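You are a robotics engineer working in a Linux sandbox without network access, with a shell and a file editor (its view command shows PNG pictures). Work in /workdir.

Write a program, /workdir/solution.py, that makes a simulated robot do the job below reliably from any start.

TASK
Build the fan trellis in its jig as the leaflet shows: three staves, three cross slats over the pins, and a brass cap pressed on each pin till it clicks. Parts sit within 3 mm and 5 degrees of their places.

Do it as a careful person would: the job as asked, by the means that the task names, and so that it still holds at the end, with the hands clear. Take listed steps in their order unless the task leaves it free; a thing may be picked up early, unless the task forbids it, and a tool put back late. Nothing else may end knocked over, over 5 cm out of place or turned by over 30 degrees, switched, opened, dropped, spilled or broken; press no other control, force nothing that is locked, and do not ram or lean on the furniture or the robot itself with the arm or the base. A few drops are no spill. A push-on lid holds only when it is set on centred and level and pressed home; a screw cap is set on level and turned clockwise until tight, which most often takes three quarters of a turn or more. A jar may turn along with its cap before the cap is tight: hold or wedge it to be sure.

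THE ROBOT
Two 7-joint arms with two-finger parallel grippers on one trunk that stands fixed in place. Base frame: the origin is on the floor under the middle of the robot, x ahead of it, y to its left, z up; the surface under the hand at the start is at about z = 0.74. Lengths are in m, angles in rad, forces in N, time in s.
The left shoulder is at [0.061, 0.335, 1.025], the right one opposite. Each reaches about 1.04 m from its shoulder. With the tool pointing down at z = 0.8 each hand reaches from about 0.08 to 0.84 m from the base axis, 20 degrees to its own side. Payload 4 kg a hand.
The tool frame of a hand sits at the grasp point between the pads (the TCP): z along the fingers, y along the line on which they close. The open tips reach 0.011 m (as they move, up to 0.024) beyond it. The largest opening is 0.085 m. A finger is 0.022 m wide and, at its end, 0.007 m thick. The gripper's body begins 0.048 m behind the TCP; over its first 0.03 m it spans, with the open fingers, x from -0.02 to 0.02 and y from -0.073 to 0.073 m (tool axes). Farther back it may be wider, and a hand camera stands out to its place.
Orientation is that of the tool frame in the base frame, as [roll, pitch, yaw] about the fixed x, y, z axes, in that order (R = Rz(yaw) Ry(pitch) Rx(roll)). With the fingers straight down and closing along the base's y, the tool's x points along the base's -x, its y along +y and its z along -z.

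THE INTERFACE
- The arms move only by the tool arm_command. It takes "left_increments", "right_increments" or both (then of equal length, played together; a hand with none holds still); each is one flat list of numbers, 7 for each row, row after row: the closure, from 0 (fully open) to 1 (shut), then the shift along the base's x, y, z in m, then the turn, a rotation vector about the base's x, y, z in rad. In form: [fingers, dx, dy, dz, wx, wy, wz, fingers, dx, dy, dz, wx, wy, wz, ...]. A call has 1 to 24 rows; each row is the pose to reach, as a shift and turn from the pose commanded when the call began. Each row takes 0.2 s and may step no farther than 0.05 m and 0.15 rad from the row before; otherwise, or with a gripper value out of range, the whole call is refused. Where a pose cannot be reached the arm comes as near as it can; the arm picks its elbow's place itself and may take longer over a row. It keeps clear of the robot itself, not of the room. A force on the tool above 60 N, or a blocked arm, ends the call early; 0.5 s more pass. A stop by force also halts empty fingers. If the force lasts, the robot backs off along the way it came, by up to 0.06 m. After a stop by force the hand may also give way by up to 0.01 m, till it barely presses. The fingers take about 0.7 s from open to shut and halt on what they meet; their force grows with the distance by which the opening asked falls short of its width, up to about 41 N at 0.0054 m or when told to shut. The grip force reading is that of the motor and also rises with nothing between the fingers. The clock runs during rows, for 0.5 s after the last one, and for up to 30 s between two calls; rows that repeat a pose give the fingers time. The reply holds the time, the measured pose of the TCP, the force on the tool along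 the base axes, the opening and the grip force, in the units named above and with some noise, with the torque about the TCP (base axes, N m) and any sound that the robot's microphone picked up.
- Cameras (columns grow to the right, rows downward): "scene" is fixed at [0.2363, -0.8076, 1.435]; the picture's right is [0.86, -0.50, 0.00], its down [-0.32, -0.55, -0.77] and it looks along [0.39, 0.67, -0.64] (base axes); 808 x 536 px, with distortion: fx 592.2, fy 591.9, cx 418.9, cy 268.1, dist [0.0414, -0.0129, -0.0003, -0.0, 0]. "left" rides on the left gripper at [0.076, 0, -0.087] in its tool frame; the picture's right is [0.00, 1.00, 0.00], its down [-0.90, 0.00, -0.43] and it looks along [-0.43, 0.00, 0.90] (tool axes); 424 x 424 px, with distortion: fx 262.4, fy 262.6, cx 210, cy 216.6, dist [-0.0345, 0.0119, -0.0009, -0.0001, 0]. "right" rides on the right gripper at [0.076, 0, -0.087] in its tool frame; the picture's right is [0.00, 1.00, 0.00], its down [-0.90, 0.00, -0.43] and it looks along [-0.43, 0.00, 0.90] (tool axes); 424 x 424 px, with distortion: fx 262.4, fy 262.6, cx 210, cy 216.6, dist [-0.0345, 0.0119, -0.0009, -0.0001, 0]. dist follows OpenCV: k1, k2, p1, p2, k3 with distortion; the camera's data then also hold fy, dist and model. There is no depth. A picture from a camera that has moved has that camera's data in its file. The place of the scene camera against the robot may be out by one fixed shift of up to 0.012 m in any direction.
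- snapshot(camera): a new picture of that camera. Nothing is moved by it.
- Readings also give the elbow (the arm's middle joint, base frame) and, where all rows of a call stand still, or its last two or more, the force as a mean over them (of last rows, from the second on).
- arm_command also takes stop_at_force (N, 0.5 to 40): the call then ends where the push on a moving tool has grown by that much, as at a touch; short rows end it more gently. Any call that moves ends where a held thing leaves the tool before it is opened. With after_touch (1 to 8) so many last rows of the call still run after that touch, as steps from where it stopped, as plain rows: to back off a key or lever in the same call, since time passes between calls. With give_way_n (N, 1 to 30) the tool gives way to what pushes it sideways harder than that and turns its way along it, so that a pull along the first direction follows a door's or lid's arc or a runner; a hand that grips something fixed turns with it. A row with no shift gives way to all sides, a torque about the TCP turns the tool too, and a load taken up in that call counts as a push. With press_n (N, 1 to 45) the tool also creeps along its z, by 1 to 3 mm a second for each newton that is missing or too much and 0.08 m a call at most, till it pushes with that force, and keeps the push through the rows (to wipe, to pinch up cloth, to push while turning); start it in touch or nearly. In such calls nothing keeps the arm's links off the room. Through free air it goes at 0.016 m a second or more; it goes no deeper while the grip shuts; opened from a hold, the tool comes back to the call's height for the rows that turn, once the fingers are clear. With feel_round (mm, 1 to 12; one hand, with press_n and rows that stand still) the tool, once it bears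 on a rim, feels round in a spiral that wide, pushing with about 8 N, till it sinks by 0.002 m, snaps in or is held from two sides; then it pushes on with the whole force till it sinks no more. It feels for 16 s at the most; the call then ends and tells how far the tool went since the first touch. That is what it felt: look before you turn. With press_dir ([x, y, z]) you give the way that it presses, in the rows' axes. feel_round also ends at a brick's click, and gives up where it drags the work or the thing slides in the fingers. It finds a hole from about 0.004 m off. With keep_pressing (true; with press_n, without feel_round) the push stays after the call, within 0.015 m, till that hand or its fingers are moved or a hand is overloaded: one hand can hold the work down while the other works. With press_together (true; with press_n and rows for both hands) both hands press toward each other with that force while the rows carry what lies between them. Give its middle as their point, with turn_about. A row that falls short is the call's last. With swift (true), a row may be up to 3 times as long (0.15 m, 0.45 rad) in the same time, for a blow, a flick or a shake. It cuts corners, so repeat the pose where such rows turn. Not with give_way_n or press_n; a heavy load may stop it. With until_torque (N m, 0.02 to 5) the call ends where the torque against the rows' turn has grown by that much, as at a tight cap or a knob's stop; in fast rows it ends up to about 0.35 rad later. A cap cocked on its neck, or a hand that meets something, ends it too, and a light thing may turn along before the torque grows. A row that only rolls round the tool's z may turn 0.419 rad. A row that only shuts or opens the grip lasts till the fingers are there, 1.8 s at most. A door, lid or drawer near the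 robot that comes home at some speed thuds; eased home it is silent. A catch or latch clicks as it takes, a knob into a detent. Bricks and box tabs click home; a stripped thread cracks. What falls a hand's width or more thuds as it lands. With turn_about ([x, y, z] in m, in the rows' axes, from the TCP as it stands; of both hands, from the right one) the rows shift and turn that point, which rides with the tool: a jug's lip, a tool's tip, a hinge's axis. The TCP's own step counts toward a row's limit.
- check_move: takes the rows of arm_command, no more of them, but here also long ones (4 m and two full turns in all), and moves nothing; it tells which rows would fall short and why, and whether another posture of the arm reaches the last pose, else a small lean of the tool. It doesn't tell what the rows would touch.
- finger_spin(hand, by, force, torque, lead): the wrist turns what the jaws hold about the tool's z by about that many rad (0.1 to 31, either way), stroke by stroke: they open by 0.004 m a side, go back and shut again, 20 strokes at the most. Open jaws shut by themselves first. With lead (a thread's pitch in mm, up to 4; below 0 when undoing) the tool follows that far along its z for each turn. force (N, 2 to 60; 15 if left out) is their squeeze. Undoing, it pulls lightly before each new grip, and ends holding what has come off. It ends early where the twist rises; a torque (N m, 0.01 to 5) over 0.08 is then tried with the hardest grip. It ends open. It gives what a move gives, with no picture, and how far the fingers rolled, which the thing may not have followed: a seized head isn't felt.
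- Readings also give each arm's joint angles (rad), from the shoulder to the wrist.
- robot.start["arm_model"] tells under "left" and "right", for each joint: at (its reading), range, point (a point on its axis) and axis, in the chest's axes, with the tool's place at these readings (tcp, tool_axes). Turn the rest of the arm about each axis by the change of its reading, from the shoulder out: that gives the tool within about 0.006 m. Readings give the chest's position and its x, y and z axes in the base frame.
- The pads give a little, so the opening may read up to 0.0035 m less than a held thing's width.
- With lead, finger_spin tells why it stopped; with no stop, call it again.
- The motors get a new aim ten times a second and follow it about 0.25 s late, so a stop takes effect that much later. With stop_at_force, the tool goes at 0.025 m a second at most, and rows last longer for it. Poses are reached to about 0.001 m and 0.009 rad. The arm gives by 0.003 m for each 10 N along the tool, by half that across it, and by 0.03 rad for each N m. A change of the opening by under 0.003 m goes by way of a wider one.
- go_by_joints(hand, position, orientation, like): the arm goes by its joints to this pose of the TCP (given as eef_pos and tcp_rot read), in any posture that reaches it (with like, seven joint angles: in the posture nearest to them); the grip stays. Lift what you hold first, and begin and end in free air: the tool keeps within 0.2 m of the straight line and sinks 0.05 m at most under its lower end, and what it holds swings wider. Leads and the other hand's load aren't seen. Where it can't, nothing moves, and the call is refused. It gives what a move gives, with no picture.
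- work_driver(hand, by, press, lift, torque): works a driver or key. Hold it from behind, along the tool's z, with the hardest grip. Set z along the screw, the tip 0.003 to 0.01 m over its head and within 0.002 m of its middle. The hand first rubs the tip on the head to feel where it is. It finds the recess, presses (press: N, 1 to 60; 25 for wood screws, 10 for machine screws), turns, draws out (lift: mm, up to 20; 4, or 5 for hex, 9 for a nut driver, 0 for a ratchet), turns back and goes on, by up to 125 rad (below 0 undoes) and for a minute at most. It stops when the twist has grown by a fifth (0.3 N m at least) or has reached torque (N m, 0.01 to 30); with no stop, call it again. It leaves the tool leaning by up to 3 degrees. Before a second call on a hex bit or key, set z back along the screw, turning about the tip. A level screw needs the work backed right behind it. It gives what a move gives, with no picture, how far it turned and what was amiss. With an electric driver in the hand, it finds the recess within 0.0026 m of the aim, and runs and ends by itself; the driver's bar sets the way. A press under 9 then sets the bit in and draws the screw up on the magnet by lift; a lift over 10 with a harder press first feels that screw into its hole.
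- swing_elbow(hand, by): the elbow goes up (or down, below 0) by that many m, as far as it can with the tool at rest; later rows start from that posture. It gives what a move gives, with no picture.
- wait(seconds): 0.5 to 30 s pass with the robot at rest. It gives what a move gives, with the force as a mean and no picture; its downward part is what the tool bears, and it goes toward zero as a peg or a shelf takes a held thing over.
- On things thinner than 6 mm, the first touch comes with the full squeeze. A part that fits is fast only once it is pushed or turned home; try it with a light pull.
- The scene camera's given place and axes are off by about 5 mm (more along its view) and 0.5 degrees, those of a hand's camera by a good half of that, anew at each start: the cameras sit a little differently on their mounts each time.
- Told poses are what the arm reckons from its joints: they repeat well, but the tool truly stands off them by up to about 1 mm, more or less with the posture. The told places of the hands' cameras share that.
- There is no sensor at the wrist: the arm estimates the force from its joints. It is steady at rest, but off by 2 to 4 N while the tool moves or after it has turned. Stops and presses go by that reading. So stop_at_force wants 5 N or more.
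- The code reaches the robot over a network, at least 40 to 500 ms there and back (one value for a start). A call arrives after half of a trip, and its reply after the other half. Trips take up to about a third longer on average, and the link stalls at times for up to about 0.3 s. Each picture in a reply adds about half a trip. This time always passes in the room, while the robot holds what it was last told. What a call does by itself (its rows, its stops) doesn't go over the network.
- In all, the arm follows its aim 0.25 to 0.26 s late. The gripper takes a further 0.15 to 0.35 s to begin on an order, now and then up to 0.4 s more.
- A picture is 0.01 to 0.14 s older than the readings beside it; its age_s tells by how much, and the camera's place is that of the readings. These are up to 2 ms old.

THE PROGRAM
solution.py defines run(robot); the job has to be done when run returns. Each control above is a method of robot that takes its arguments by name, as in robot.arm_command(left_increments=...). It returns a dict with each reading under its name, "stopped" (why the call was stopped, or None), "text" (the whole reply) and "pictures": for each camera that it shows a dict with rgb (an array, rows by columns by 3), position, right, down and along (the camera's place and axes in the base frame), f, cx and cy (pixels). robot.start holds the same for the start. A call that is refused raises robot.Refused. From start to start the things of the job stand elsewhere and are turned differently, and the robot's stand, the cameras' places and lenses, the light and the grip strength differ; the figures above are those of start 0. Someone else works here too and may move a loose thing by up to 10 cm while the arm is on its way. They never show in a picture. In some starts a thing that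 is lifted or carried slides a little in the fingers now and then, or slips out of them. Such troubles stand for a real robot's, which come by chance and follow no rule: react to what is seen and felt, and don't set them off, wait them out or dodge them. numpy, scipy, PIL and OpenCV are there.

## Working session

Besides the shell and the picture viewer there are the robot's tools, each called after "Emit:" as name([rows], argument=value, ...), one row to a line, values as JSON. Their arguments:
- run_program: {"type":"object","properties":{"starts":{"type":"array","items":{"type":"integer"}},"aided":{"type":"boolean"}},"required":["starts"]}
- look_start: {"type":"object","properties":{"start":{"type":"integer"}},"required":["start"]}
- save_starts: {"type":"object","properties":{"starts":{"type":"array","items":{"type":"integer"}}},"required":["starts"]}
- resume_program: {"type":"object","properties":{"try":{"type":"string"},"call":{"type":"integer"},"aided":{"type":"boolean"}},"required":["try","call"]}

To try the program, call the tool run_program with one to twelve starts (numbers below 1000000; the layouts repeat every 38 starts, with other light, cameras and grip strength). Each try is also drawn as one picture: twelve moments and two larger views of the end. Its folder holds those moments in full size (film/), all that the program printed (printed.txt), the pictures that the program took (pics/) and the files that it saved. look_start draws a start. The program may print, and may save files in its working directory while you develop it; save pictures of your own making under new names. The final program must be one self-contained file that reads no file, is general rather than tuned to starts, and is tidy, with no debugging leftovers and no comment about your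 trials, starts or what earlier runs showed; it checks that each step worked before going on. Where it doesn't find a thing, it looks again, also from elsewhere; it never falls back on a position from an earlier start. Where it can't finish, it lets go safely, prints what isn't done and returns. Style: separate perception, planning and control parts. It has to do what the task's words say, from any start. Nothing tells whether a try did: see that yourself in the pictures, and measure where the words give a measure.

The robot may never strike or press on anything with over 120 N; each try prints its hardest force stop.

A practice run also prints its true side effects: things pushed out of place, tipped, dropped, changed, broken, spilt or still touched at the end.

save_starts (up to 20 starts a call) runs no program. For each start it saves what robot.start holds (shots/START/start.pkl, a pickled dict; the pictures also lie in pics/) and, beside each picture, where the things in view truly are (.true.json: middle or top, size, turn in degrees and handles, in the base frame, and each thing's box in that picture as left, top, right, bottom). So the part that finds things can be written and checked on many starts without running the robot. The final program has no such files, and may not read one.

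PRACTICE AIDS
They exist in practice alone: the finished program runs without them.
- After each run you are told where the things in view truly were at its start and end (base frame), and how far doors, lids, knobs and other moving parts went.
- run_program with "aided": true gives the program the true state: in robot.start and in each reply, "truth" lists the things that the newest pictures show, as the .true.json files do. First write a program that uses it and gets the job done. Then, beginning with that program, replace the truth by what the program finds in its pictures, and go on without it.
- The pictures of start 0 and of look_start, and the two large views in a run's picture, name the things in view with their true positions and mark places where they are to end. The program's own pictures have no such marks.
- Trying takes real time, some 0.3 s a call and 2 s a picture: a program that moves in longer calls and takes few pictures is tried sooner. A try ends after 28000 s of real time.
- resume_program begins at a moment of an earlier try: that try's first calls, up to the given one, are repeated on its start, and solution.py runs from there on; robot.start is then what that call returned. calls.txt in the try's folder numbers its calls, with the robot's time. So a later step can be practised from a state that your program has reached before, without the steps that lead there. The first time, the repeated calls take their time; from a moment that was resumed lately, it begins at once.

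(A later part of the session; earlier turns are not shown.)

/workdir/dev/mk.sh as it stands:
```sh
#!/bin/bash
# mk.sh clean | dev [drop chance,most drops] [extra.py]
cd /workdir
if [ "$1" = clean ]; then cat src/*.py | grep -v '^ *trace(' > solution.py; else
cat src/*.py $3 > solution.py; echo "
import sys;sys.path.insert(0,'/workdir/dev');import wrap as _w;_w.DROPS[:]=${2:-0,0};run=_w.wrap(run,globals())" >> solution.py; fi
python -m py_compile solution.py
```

View /workdir/runs/019_start117/film.png

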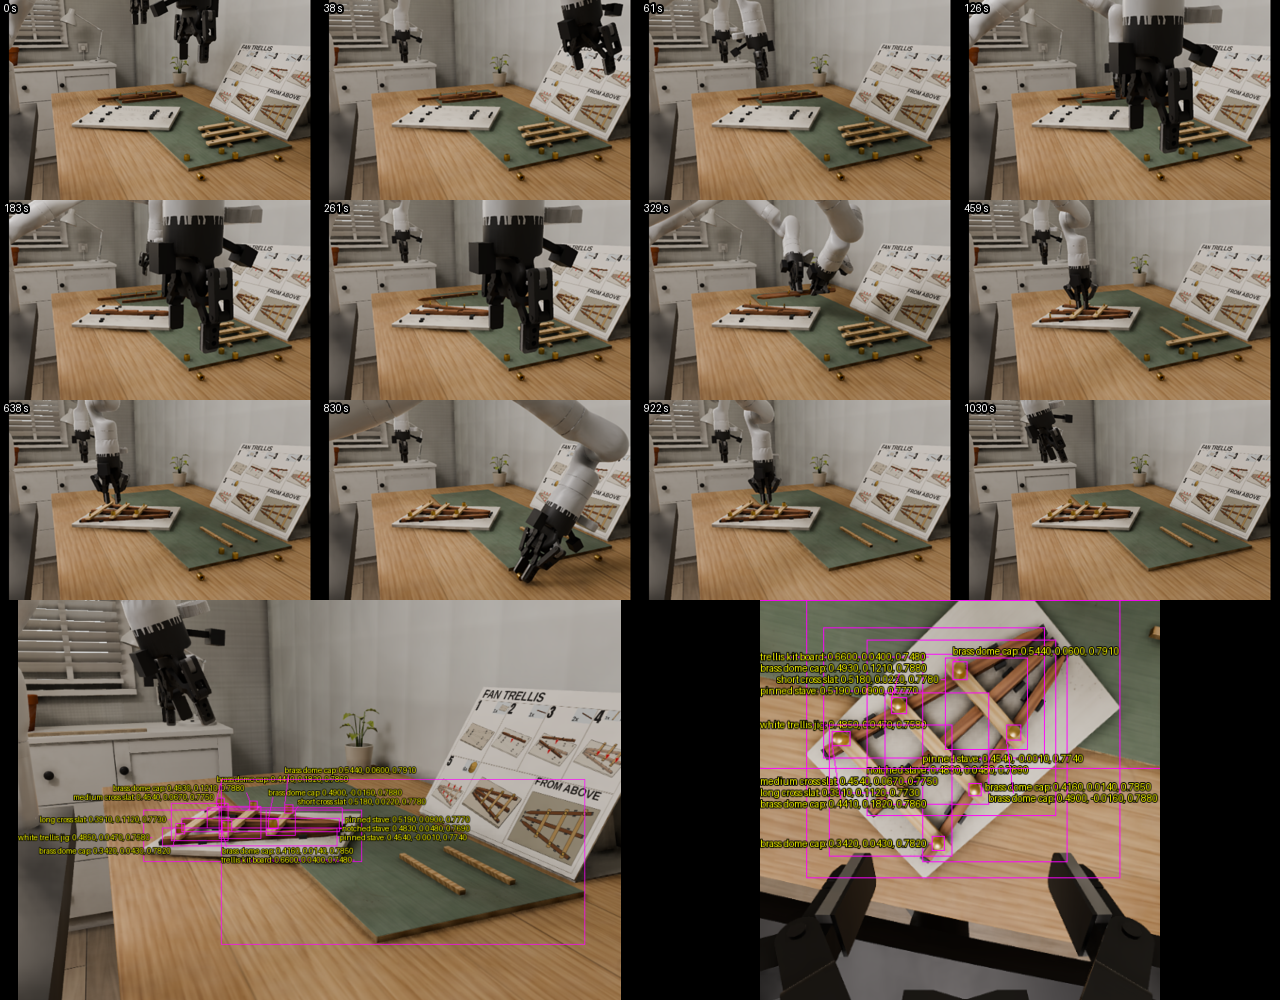

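```bash
cd /workdir; dev/mk.sh dev; df -h /workdir | tail -1
```

```text
/dev/vda        252G   12G   70G  15% /
```

Emit:
run_program(starts=[127,128,129,130,131,132,133,134,135,136,137,138], aided=true)

```text
start 127: the program ran to its end; ended at 798 s after 423 calls; force stops 0; side effects: none; picture: runs/020_start127/film.png
truly, at the start (base frame, m): white trellis jig middle [0.729, 0.024, 0.759], turned -99.0 degrees; pinned stave middle [0.71, 0.265, 0.764], turned 0.0 degrees; pinned stave middle [0.71, 0.385, 0.764], turned 0.0 degrees; notched stave middle [0.71, 0.325, 0.757], turned 0.0 degrees; short cross slat middle [0.753, -0.19, 0.761], turned -90.0 degrees; medium cross slat middle [0.753, -0.245, 0.761], turned -90.0 degrees; long cross slat middle [0.753, -0.3, 0.761], turned -90.0 degrees; brass dome cap middle [0.706, -0.365, 0.756], turned 165.0 degrees; brass dome cap middle [0.489, -0.121, 0.747], turned -57.0 degrees; brass dome cap middle [0.577, -0.352, 0.756], turned 32.0 degrees; brass dome cap middle [0.679, -0.333, 0.756], turned -61.0 degrees; brass dome cap middle [0.522, -0.114, 0.747], turned -85.0 degrees; brass dome cap middle [0.623, -0.248, 0.756], turned 140.0 degrees; trellis kit board middle [0.71, 0.04, 0.748], turned -90.0 degrees
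truly, at the end (base frame, m): white trellis jig middle [0.729, 0.024, 0.759], turned -99.0 degrees; pinned stave middle [0.785, 0.017, 0.776], turned -85.0 degrees; pinned stave middle [0.674, 0.035, 0.776], turned -113.0 degrees; notched stave middle [0.729, 0.021, 0.769], turned -99.0 degrees; short cross slat middle [0.736, 0.064, 0.777], turned -98.0 degrees; medium cross slat middle [0.724, -0.013, 0.777], turned -99.0 degrees; long cross slat middle [0.712, -0.09, 0.777], turned -99.0 degrees; brass dome cap middle [0.627, -0.076, 0.789], turned 180.0 degrees; brass dome cap middle [0.69, 0.072, 0.789], turned -45.0 degrees; brass dome cap middle [0.659, -0.002, 0.789], turned 103.0 degrees; brass dome cap middle [0.795, -0.103, 0.789], turned -17.0 degrees; brass dome cap middle [0.782, 0.057, 0.789], turned -93.0 degrees; brass dome cap middle [0.788, -0.023, 0.788], turned 106.0 degrees; trellis kit board middle [0.71, 0.04, 0.748], turned -90.0 degrees; trellis leaflet middle [0.998, -0.092, 0.873], turned -90.0 degrees
[423] The trellis is built.

start 128: the program ran to its end; ended at 683 s after 410 calls; force stops 0; side effects: none; picture: runs/020_start128/film.png
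truly, at the start (base frame, m): white trellis jig middle [0.653, -0.055, 0.759], turned -90.0 degrees; pinned stave middle [0.71, 0.165, 0.764], turned 0.0 degrees; pinned stave middle [0.764, 0.266, 0.764], turned 0.0 degrees; notched stave middle [0.655, 0.315, 0.757], turned -6.0 degrees; short cross slat middle [0.752, -0.29, 0.761], turned -90.0 degrees; medium cross slat middle [0.752, -0.345, 0.761], turned -90.0 degrees; long cross slat middle [0.752, -0.4, 0.761], turned -90.0 degrees; brass dome cap middle [0.487, -0.368, 0.747], turned -127.0 degrees; brass dome cap middle [0.632, -0.297, 0.756], turned 120.0 degrees; brass dome cap middle [0.818, -0.153, 0.756], turned 58.0 degrees; brass dome cap middle [0.44, -0.325, 0.747], turned 118.0 degrees; brass dome cap middle [0.673, -0.518, 0.747], turned 4.0 degrees; brass dome cap middle [0.6, -0.489, 0.747], turned -86.0 degrees; trellis kit board middle [0.71, -0.06, 0.748], turned -90.0 degrees
truly, at the end (base frame, m): white trellis jig middle [0.654, -0.055, 0.759], turned -90.0 degrees; pinned stave middle [0.709, -0.051, 0.776], turned -76.0 degrees; pinned stave middle [0.597, -0.053, 0.776], turned -104.0 degrees; notched stave middle [0.654, -0.057, 0.769], turned -90.0 degrees; short cross slat middle [0.653, -0.014, 0.777], turned -89.0 degrees; medium cross slat middle [0.654, -0.091, 0.777], turned -89.0 degrees; long cross slat middle [0.654, -0.169, 0.777], turned -89.0 degrees; brass dome cap middle [0.739, -0.168, 0.789], turned 175.0 degrees; brass dome cap middle [0.719, -0.09, 0.789], turned 129.0 degrees; brass dome cap middle [0.699, -0.013, 0.789], turned 57.0 degrees; brass dome cap middle [0.606, -0.014, 0.789], turned 143.0 degrees; brass dome cap middle [0.569, -0.17, 0.789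], turned 37.0 degrees; brass dome cap middle [0.587, -0.093, 0.79], turned 124.0 degrees; trellis kit board middle [0.71, -0.06, 0.748], turned -90.0 degrees
[410] The trellis is built.

start 129: the program ran to its end; ended at 729 s after 419 calls; force stops 0; side effects: none; picture: runs/020_start129/film.png
truly, at the start (base frame, m): white trellis jig middle [0.555, -0.002, 0.759], turned -2.0 degrees; pinned stave middle [0.504, 0.184, 0.764], turned -9.0 degrees; pinned stave middle [0.705, 0.393, 0.764], turned -1.0 degrees; notched stave middle [0.66, 0.275, 0.757], turned 0.0 degrees; short cross slat middle [0.703, -0.24, 0.761], turned -90.0 degrees; medium cross slat middle [0.703, -0.295, 0.761], turned -90.0 degrees; long cross slat middle [0.703, -0.35, 0.761], turned -90.0 degrees; brass dome cap middle [0.398, -0.168, 0.747], turned 13.0 degrees; brass dome cap middle [0.461, -0.268, 0.747], turned 79.0 degrees; brass dome cap middle [0.696, -0.178, 0.756], turned 177.0 degrees; brass dome cap middle [0.561, -0.272, 0.756], turned -5.0 degrees; brass dome cap middle [0.785, -0.203, 0.756], turned -148.0 degrees; brass dome cap middle [0.637, -0.195, 0.756], turned -20.0 degrees; trellis kit board middle [0.66, -0.01, 0.748], turned -90.0 degrees
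truly, at the end (base frame, m): white trellis jig middle [0.556, -0.001, 0.759], turned -2.0 degrees; pinned stave middle [0.555, 0.055, 0.776], turned 12.0 degrees; pinned stave middle [0.552, -0.058, 0.776], turned -16.0 degrees; notched stave middle [0.558, -0.002, 0.769], turned -2.0 degrees; short cross slat middle [0.514, 0.0, 0.777], turned -2.0 degrees; medium cross slat middle [0.592, -0.002, 0.777], turned -2.0 degrees; long cross slat middle [0.67, -0.005, 0.777], turned -2.0 degrees; brass dome cap middle [0.516, 0.046, 0.789], turned 39.0 degrees; brass dome cap middle [0.513, -0.047, 0.789], turned 96.0 degrees; brass dome cap middle [0.673, 0.08, 0.789], turned -152.0 degrees; brass dome cap middle [0.59, -0.069, 0.789], turned 20.0 degrees; brass dome cap middle [0.667, -0.091, 0.789], turned -152.0 degrees; brass dome cap middle [0.594, 0.063, 0.789], turned 27.0 degrees; trellis kit board middle [0.66, -0.01, 0.748], turned -90.0 degrees
[47] notched stave: the notched stave has been moved
[419] The trellis is built.

start 130: the program ran to its end; ended at 1182 s after 560 calls; force stops 0; side effects: none; picture: runs/020_start130/film.png
truly, at the start (base frame, m): white trellis jig middle [0.625, 0.09, 0.759], turned -90.0 degrees; pinned stave middle [0.66, 0.315, 0.764], turned 0.0 degrees; pinned stave middle [0.677, 0.502, 0.764], turned 32.0 degrees; notched stave middle [0.66, 0.375, 0.757], turned 0.0 degrees; short cross slat middle [0.703, -0.14, 0.761], turned -90.0 degrees; medium cross slat middle [0.703, -0.195, 0.761], turned -90.0 degrees; long cross slat middle [0.703, -0.25, 0.761], turned -90.0 degrees; brass dome cap middle [0.407, -0.026, 0.747], turned -23.0 degrees; brass dome cap middle [0.792, -0.374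, 0.747], turned -55.0 degrees; brass dome cap middle [0.472, -0.028, 0.747], turned -142.0 degrees; brass dome cap middle [0.49, -0.244, 0.747], turned 18.0 degrees; brass dome cap middle [0.748, -0.289, 0.756], turned 57.0 degrees; brass dome cap middle [0.525, -0.178, 0.756], turned 170.0 degrees; trellis kit board middle [0.66, 0.09, 0.748], turned -90.0 degrees
truly, at the end (base frame, m): white trellis jig middle [0.625, 0.09, 0.759], turned -90.0 degrees; pinned stave middle [0.681, 0.092, 0.776], turned -76.0 degrees; pinned stave middle [0.568, 0.092, 0.776], turned -104.0 degrees; notched stave middle [0.625, 0.087, 0.769], turned -90.0 degrees; short cross slat middle [0.625, 0.13, 0.777], turned -90.0 degrees; medium cross slat middle [0.625, 0.053, 0.777], turned -90.0 degrees; long cross slat middle [0.626, -0.025, 0.777], turned -90.0 degrees; brass dome cap middle [0.578, 0.131, 0.789], turned -11.0 degrees; brass dome cap middle [0.539, -0.025, 0.789], turned 10.0 degrees; brass dome cap middle [0.672, 0.13, 0.789], turned -140.0 degrees; brass dome cap middle [0.559, 0.053, 0.789], turned 34.0 degrees; brass dome cap middle [0.71, -0.025, 0.789], turned -20.0 degrees; brass dome cap middle [0.691, 0.053, 0.789], turned -168.0 degrees; trellis kit board middle [0.66, 0.09, 0.748], turned -90.0 degrees
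[57] notched stave: the left arm was stopped: stopped in row 6 (left hand): the held thing left the tool; the commanded pose is now the measured one
[496] right cap of the long slat: the right arm was stopped: stopped in row 17 (right hand): the held thing left the tool; the commanded pose is now the measured one
[560] The trellis is built.

start 131: the program ran to its end; ended at 813 s after 454 calls; force stops 0; side effects: none; picture: runs/020_start131/film.png
truly, at the start (base frame, m): white trellis jig middle [0.55, 0.027, 0.759], turned -13.0 degrees; pinned stave middle [0.71, 0.215, 0.764], turned 0.0 degrees; pinned stave middle [0.69, 0.424, 0.763], turned 23.0 degrees; notched stave middle [0.594, 0.303, 0.757], turned 8.0 degrees; short cross slat middle [0.753, -0.24, 0.761], turned -90.0 degrees; medium cross slat middle [0.753, -0.295, 0.761], turned -90.0 degrees; long cross slat middle [0.753, -0.35, 0.761], turned -90.0 degrees; brass dome cap middle [0.829, -0.393, 0.756], turned -110.0 degrees; brass dome cap middle [0.62, -0.442, 0.747], turned 179.0 degrees; brass dome cap middle [0.717, -0.162, 0.756], turned -57.0 degrees; brass dome cap middle [0.71, -0.419, 0.756], turned 133.0 degrees; brass dome cap middle [0.606, -0.388, 0.756], turned 29.0 degrees; brass dome cap middle [0.623, -0.227, 0.756], turned -157.0 degrees; trellis kit board middle [0.71, -0.01, 0.748], turned -90.0 degrees
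truly, at the end (base frame, m): white trellis jig middle [0.551, 0.027, 0.759], turned -13.0 degrees; pinned stave middle [0.562, 0.083, 0.776], turned 1.0 degrees; pinned stave middle [0.537, -0.027, 0.776], turned -27.0 degrees; notched stave middle [0.554, 0.026, 0.769], turned -13.0 degrees; short cross slat middle [0.512, 0.036, 0.777], turned -12.0 degrees; medium cross slat middle [0.588, 0.019, 0.777], turned -13.0 degrees; long cross slat middle [0.664, 0.002, 0.777], turned -13.0 degrees; brass dome cap middle [0.644, -0.082, 0.789], turned -77.0 degrees; brass dome cap middle [0.501, -0.009, 0.789], turned -116.0 degrees; brass dome cap middle [0.522, 0.082, 0.789], turned -42.0 degrees; brass dome cap middle [0.573, -0.045, 0.789], turned 148.0 degrees; brass dome cap middle [0.682, 0.085, 0.789], turned 57.0 degrees; brass dome cap middle [0.602, 0.084, 0.789], turned -132.0 degrees; trellis kit board middle [0.71, -0.01, 0.748], turned -90.0 degrees
[233] left cap of the medium slat: the cap is not where it was
[454] The trellis is built.

start 132: the program ran to its end; ended at 885 s after 458 calls; force stops 0; side effects: none; picture: runs/020_start132/film.png
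truly, at the start (base frame, m): white trellis jig middle [0.665, 0.027, 0.759], turned 87.0 degrees; pinned stave middle [0.71, 0.265, 0.764], turned 0.0 degrees; pinned stave middle [0.71, 0.385, 0.764], turned 0.0 degrees; notched stave middle [0.692, 0.342, 0.757], turned -3.0 degrees; short cross slat middle [0.753, -0.19, 0.761], turned -90.0 degrees; medium cross slat middle [0.753, -0.245, 0.761], turned -90.0 degrees; long cross slat middle [0.753, -0.3, 0.761], turned -90.0 degrees; brass dome cap middle [0.484, -0.277, 0.747], turned -81.0 degrees; brass dome cap middle [0.821, -0.357, 0.756], turned 33.0 degrees; brass dome cap middle [0.659, -0.389, 0.747], turned 86.0 degrees; brass dome cap middle [0.533, -0.221, 0.747], turned -81.0 degrees; brass dome cap middle [0.83, -0.399, 0.747], turned 148.0 degrees; brass dome cap middle [0.617, -0.39, 0.747], turned -128.0 degrees; trellis kit board middle [0.71, 0.04, 0.748], turned -90.0 degrees
truly, at the end (base frame, m): white trellis jig middle [0.665, 0.027, 0.759], turned 87.0 degrees; pinned stave middle [0.609, 0.028, 0.776], turned 101.0 degrees; pinned stave middle [0.721, 0.022, 0.776], turned 73.0 degrees; notched stave middle [0.666, 0.029, 0.769], turned 87.0 degrees; short cross slat middle [0.663, -0.014, 0.777], turned -94.0 degrees; medium cross slat middle [0.666, 0.063, 0.777], turned -93.0 degrees; long cross slat middle [0.67, 0.141, 0.777], turned -93.0 degrees; brass dome cap middle [0.601, 0.067, 0.789], turned -43.0 degrees; brass dome cap middle [0.709, -0.016, 0.789], turned 37.0 degrees; brass dome cap middle [0.732, 0.06, 0.789], turned 15.0 degrees; brass dome cap middle [0.617, -0.011, 0.789], turned 8.0 degrees; brass dome cap middle [0.756, 0.137, 0.789], turned 130.0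 degrees; brass dome cap middle [0.585, 0.146, 0.789], turned -174.0 degrees; trellis kit board middle [0.71, 0.04, 0.748], turned -90.0 degrees
[300] right cap of the short slat: the cap has been moved
[458] The trellis is built.

start 133: the program ran to its end; ended at 946 s after 431 calls; force stops 0; side effects: none; picture: runs/020_start133/film.png
truly, at the start (base frame, m): white trellis jig middle [0.564, 0.148, 0.759], turned -102.0 degrees; pinned stave middle [0.66, 0.365, 0.764], turned 0.0 degrees; pinned stave middle [0.625, 0.467, 0.764], turned -4.0 degrees; notched stave middle [0.66, 0.425, 0.757], turned 0.0 degrees; short cross slat middle [0.703, -0.09, 0.761], turned -90.0 degrees; medium cross slat middle [0.703, -0.145, 0.761], turned -90.0 degrees; long cross slat middle [0.703, -0.2, 0.761], turned -90.0 degrees; brass dome cap middle [0.387, -0.079, 0.747], turned 180.0 degrees; brass dome cap middle [0.381, -0.023, 0.747], turned 109.0 degrees; brass dome cap middle [0.417, -0.214, 0.747], turned -16.0 degrees; brass dome cap middle [0.607, -0.259, 0.756], turned 114.0 degrees; brass dome cap middle [0.762, 0.017, 0.756], turned 96.0 degrees; brass dome cap middle [0.617, -0.299, 0.747], turned -91.0 degrees; trellis kit board middle [0.66, 0.14, 0.748], turned -90.0 degrees
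truly, at the end (base frame, m): white trellis jig middle [0.565, 0.15, 0.759], turned -102.0 degrees; pinned stave middle [0.621, 0.14, 0.776], turned -88.0 degrees; pinned stave middle [0.511, 0.165, 0.776], turned -116.0 degrees; notched stave middle [0.565, 0.149, 0.769], turned -102.0 degrees; short cross slat middle [0.575, 0.191, 0.777], turned -103.0 degrees; medium cross slat middle [0.558, 0.115, 0.777], turned -102.0 degrees; long cross slat middle [0.542, 0.039, 0.777], turned -102.0 degrees; brass dome cap middle [0.625, 0.02, 0.789], turned -179.0 degrees; brass dome cap middle [0.622, 0.1, 0.789], turned 149.0 degrees; brass dome cap middle [0.529, 0.2, 0.789], turned 30.0 degrees; brass dome cap middle [0.493, 0.129, 0.789], turned 158.0 degrees; brass dome cap middle [0.619, 0.18, 0.789], turned 69.0 degrees; brass dome cap middle [0.458, 0.057, 0.789], turned -129.0 degrees; trellis kit board middle [0.66, 0.141, 0.748], turned -90.0 degrees
[431] The trellis is built.

start 134: the program ran to its end; ended at 840 s after 474 calls; force stops 0; side effects: none; picture: runs/020_start134/film.png
truly, at the start (base frame, m): white trellis jig middle [0.657, 0.009, 0.759], turned 89.0 degrees; pinned stave middle [0.575, 0.243, 0.764], turned -5.0 degrees; pinned stave middle [0.601, 0.444, 0.764], turned 145.0 degrees; notched stave middle [0.66, 0.325, 0.757], turned 0.0 degrees; short cross slat middle [0.703, -0.19, 0.761], turned -90.0 degrees; medium cross slat middle [0.703, -0.245, 0.761], turned -90.0 degrees; long cross slat middle [0.703, -0.3, 0.761], turned -90.0 degrees; brass dome cap middle [0.486, -0.056, 0.747], turned -53.0 degrees; brass dome cap middle [0.472, -0.361, 0.747], turned 14.0 degrees; brass dome cap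 middle [0.659, -0.344, 0.756], turned 115.0 degrees; brass dome cap middle [0.448, -0.085, 0.747], turned -165.0 degrees; brass dome cap middle [0.736, -0.353, 0.756], turned -44.0 degrees; brass dome cap middle [0.438, -0.256, 0.747], turned -154.0 degrees; trellis kit board middle [0.66, 0.04, 0.748], turned -90.0 degrees
truly, at the end (base frame, m): white trellis jig middle [0.657, 0.009, 0.759], turned 89.0 degrees; pinned stave middle [0.601, 0.008, 0.776], turned 103.0 degrees; pinned stave middle [0.713, 0.006, 0.776], turned 75.0 degrees; notched stave middle [0.657, 0.012, 0.769], turned 89.0 degrees; short cross slat middle [0.656, -0.031, 0.777], turned -92.0 degrees; medium cross slat middle [0.658, 0.047, 0.777], turned 89.0 degrees; long cross slat middle [0.659, 0.124, 0.777], turned -91.0 degrees; brass dome cap middle [0.61, -0.03, 0.789], turned -99.0 degrees; brass dome cap middle [0.744, 0.122, 0.789], turned 118.0 degrees; brass dome cap middle [0.724, 0.045, 0.789], turned 85.0 degrees; brass dome cap middle [0.592, 0.047, 0.789], turned -145.0 degrees; brass dome cap middle [0.703, -0.032, 0.789], turned -26.0 degrees; brass dome cap middle [0.573, 0.125, 0.789], turned -116.0 degrees; trellis kit board middle [0.66, 0.04, 0.748], turned -90.0 degrees; trellis leaflet middle [0.946, -0.107, 0.873], turned -89.0 degrees
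[304] right cap of the short slat: the cap is not where it was
[474] The trellis is built.

start 135: the program ran to its end; ended at 784 s after 437 calls; force stops 0; side effects: none; picture: runs/020_start135/film.png
truly, at the start (base frame, m): white trellis jig middle [0.603, 0.002, 0.759], turned 145.0 degrees; pinned stave middle [0.71, 0.215, 0.764], turned 0.0 degrees; pinned stave middle [0.729, 0.432, 0.762], turned -26.0 degrees; notched stave middle [0.71, 0.275, 0.757], turned 0.0 degrees; short cross slat middle [0.753, -0.24, 0.761], turned -90.0 degrees; medium cross slat middle [0.753, -0.295, 0.761], turned -90.0 degrees; long cross slat middle [0.753, -0.35, 0.761], turned -90.0 degrees; brass dome cap middle [0.759, -0.386, 0.756], turned -129.0 degrees; brass dome cap middle [0.845, -0.178, 0.756], turned -150.0 degrees; brass dome cap middle [0.796, -0.458, 0.747], turned -14.0 degrees; brass dome cap middle [0.571, -0.248, 0.756], turned -27.0 degrees; brass dome cap middle [0.626, -0.372, 0.756], turned 11.0 degrees; brass dome cap middle [0.469, -0.352, 0.747], turned 85.0 degrees; trellis kit board middle [0.71, -0.01, 0.748], turned -90.0 degrees
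truly, at the end (base frame, m): white trellis jig middle [0.603, 0.003, 0.759], turned 145.0 degrees; pinned stave middle [0.637, 0.047, 0.776], turned 131.0 degrees; pinned stave middle [0.573, -0.045, 0.776], turned 159.0 degrees; notched stave middle [0.602, 0.004, 0.769], turned 145.0 degrees; short cross slat middle [0.637, -0.021, 0.777], turned -34.0 degrees; medium cross slat middle [0.574, 0.023, 0.777], turned -35.0 degrees; long cross slat middle [0.509, 0.068, 0.777], turned -35.0 degrees; brass dome cap middle [0.611, 0.077, 0.789], turned -85.0 degrees; brass dome cap middle [0.664, 0.017, 0.789], turned -123.0 degrees; brass dome cap middle [0.559, 0.138, 0.789], turned -106.0 degrees; brass dome cap middle [0.611, -0.059, 0.789], turned -15.0 degrees; brass dome cap middle [0.462, -0.001, 0.789], turned 75.0 degrees; brass dome cap middle [0.536, -0.03, 0.789], turned 98.0 degrees; trellis kit board middle [0.71, -0.01, 0.748], turned -90.0 degrees
[437] The trellis is built.

start 136: the program ran to its end; ended at 869 s after 432 calls; force stops 0; side effects: none; picture: runs/020_start136/film.png
truly, at the start (base frame, m): white trellis jig middle [0.495, -0.071, 0.758], turned 8.0 degrees; pinned stave middle [0.609, 0.188, 0.764], turned -160.0 degrees; pinned stave middle [0.66, 0.285, 0.764], turned 0.0 degrees; notched stave middle [0.677, 0.327, 0.757], turned -5.0 degrees; short cross slat middle [0.703, -0.29, 0.761], turned -90.0 degrees; medium cross slat middle [0.703, -0.345, 0.761], turned -90.0 degrees; long cross slat middle [0.703, -0.4, 0.761], turned -90.0 degrees; brass dome cap middle [0.448, -0.442, 0.747], turned 162.0 degrees; brass dome cap middle [0.793, -0.213, 0.756], turned -111.0 degrees; brass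 dome cap middle [0.603, -0.275, 0.756], turned -41.0 degrees; brass dome cap middle [0.389, -0.243, 0.747], turned 107.0 degrees; brass dome cap middle [0.399, -0.286, 0.747], turned 48.0 degrees; brass dome cap middle [0.473, -0.363, 0.747], turned 175.0 degrees; trellis kit board middle [0.66, -0.06, 0.748], turned -90.0 degrees
truly, at the end (base frame, m): white trellis jig middle [0.493, -0.071, 0.758], turned 8.0 degrees; pinned stave middle [0.482, -0.015, 0.775], turned 22.0 degrees; pinned stave middle [0.498, -0.126, 0.776], turned -6.0 degrees; notched stave middle [0.495, -0.071, 0.769], turned 8.0 degrees; short cross slat middle [0.451, -0.076, 0.775], turned 9.0 degrees; medium cross slat middle [0.528, -0.065, 0.778], turned 9.0 degrees; long cross slat middle [0.605, -0.054, 0.782], turned 8.0 degrees; brass dome cap middle [0.616, -0.138, 0.794], turned 167.0 degrees; brass dome cap middle [0.592, 0.03, 0.793], turned -102.0 degrees; brass dome cap middle [0.518, 0.0, 0.79], turned 4.0 degrees; brass dome cap middle [0.444, -0.03, 0.786], turned 108.0 degrees; brass dome cap middle [0.457, -0.122, 0.787], turned 48.0 degrees; brass dome cap middle [0.537, -0.13, 0.79], turned -162.0 degrees; trellis kit board middle [0.66, -0.06, 0.748], turned -90.0 degrees
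[52] notched stave: the left arm was stopped: stopped in row 7 (left hand): the held thing left the tool; the commanded pose is now the measured one
[432] The trellis is built.

start 137: the program ran to its end; ended at 772 s after 435 calls; force stops 0; side effects: none; picture: runs/020_start137/film.png
truly, at the start (base frame, m): white trellis jig middle [0.643, -0.076, 0.759], turned 2.0 degrees; pinned stave middle [0.66, 0.165, 0.764], turned 0.0 degrees; pinned stave middle [0.587, 0.35, 0.764], turned -10.0 degrees; notched stave middle [0.66, 0.225, 0.757], turned 0.0 degrees; short cross slat middle [0.703, -0.29, 0.761], turned -90.0 degrees; medium cross slat middle [0.703, -0.345, 0.761], turned -90.0 degrees; long cross slat middle [0.703, -0.4, 0.761], turned -90.0 degrees; brass dome cap middle [0.751, -0.434, 0.756], turned -51.0 degrees; brass dome cap middle [0.74, -0.489, 0.747], turned 0.0 degrees; brass dome cap middle [0.421, -0.258, 0.747], turned -150.0 degrees; brass dome cap middle [0.424, -0.332, 0.747], turned 180.0 degrees; brass dome cap middle [0.563, -0.223, 0.756], turned 85.0 degrees; brass dome cap middle [0.565, -0.446, 0.756], turned 36.0 degrees; trellis kit board middle [0.66, -0.06, 0.748], turned -90.0 degrees
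truly, at the end (base frame, m): white trellis jig middle [0.644, -0.076, 0.759], turned 2.0 degrees; pinned stave middle [0.639, -0.02, 0.776], turned 16.0 degrees; pinned stave middle [0.643, -0.132, 0.776], turned -12.0 degrees; notched stave middle [0.646, -0.076, 0.769], turned 2.0 degrees; short cross slat middle [0.602, -0.077, 0.777], turned 2.0 degrees; medium cross slat middle [0.68, -0.075, 0.777], turned 2.0 degrees; long cross slat middle [0.758, -0.072, 0.777], turned 2.0 degrees; brass dome cap middle [0.682, -0.14, 0.789], turned 36.0 degrees; brass dome cap middle [0.76, -0.157, 0.789], turned -74.0 degrees; brass dome cap middle [0.678, -0.009, 0.789], turned -138.0 degrees; brass dome cap middle [0.603, -0.124, 0.789], turned -150.0 degrees; brass dome cap middle [0.601, -0.031, 0.789], turned 180.0 degrees; brass dome cap middle [0.755, 0.013, 0.789], turned 127.0 degrees; trellis kit board middle [0.66, -0.06, 0.748], turned -90.0 degrees; trellis leaflet middle [0.943, -0.15, 0.873], turned -91.0 degrees
[199] left cap of the short slat: the cap has been moved
[435] The trellis is built.

start 138: the program ran to its end; ended at 911 s after 463 calls; force stops 0; side effects: none; picture: runs/020_start138/film.png
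truly, at the start (base frame, m): white trellis jig middle [0.602, 0.055, 0.759], turned 165.0 degrees; pinned stave middle [0.765, 0.268, 0.764], turned -8.0 degrees; pinned stave middle [0.622, 0.439, 0.764], turned -5.0 degrees; notched stave middle [0.66, 0.325, 0.757], turned 0.0 degrees; short cross slat middle [0.703, -0.19, 0.761], turned -90.0 degrees; medium cross slat middle [0.703, -0.245, 0.761], turned -90.0 degrees; long cross slat middle [0.703, -0.3, 0.761], turned -90.0 degrees; brass dome cap middle [0.539, -0.36, 0.756], turned 126.0 degrees; brass dome cap middle [0.425, -0.15, 0.747], turned 16.0 degrees; brass dome cap middle [0.427, -0.345, 0.747], turned 36.0 degrees; brass dome cap middle [0.481, -0.273, 0.747], turned -125.0 degrees; brass dome cap middle [0.622, -0.356, 0.756], turned -113.0 degrees; brass dome cap middle [0.582, -0.16, 0.756], turned 59.0 degrees; trellis kit board middle [0.66, 0.04, 0.748], turned -90.0 degrees
truly, at the end (base frame, m): white trellis jig middle [0.602, 0.056, 0.759], turned 165.0 degrees; pinned stave middle [0.619, 0.109, 0.776], turned 151.0 degrees; pinned stave middle [0.59, 0.001, 0.776], turned 179.0 degrees; notched stave middle [0.6, 0.056, 0.769], turned 165.0 degrees; short cross slat middle [0.642, 0.045, 0.777], turned -15.0 degrees; medium cross slat middle [0.567, 0.066, 0.777], turned -15.0 degrees; long cross slat middle [0.492, 0.085, 0.777], turned -15.0 degrees; brass dome cap middle [0.584, 0.129, 0.789], turned 98.0 degrees; brass dome cap middle [0.55, 0.001, 0.789], turned 24.0 degrees; brass dome cap middle [0.514, 0.168, 0.789], turned -145.0 degrees; brass dome cap middle [0.47, 0.003, 0.789], turned -76.0 degrees; brass dome cap middle [0.654, 0.09, 0.789], turned -81.0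 degrees; brass dome cap middle [0.63, 0.0, 0.789], turned 112.0 degrees; trellis kit board middle [0.66, 0.04, 0.748], turned -90.0 degrees
[122] left pinned stave: the left arm was stopped: stopped in row 12 (left hand): the held thing left the tool; the commanded pose is now the measured one
[463] The trellis is built.
```

```bash
cd /workdir; cat > dev/chk <<'E'
#!/bin/bash
# chk RUNPREFIX : anomalies and clicks per try
for d in /workdir/runs/$1*; do echo "$(basename $d) clicks: $(grep '\] press' $d/log.txt | awk '{printf "%s",$NF}') $(grep -oE 'WIGGLED|SHORT|HEARD.*|DRAGGED|handover|set down|review' $d/log.txt | sort | uniq -c | tr -s ' \n' ' ')"; done
E
chmod +x dev/chk; dev/chk 020; grep '\] press' runs/020_start128/log.txt
```

```text
020_start127 clicks: 111111  1 HEARD pop 3 review 1 set down 
020_start128 clicks: 111111  1 HEARD pop 2 review 1 set down 
020_start129 clicks: 111111 
020_start130 clicks: 111111  1 set down 
020_start131 clicks: 111111  1 set down 
020_start132 clicks: 111111  2 set down 
020_start133 clicks: 1111011  2 WIGGLED 
020_start134 clicks: 111111  2 set down 
020_start135 clicks: 111111  3 set down 
020_start136 clicks: 111111  1 SHORT 
020_start137 clicks: 111111 
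020_start138 clicks: 111111  1 set down 
[223 379s] press [0.5 0.4 -1.5] [1.1 0.6 10.5] [-4.4 -2.4 14.6] 1
[256 433s] press [0.7 0.1 -2.5] [1.6 1.0 11.8] [-2.9 -0.7 15.6] 1
[289 486s] press [0.9 -0.3 -2.4] [2.9 -0.0 12.6] [-1.7 -1.3 15.1] 1
[320 534s] press [0.3 0.7 -1.2] [1.2 1.0 10.3] [-2.4 -1.8 15.1] 1
[354 586s] press [0.4 0.6 -4.2] [1.8 2.1 15.2] [-0.5 0.0 21.8] 1
[401 669s] press [0.4 -0.1 -1.4] [0.7 -0.5 8.2] [-3.3 -2.3 13.9] 1
```

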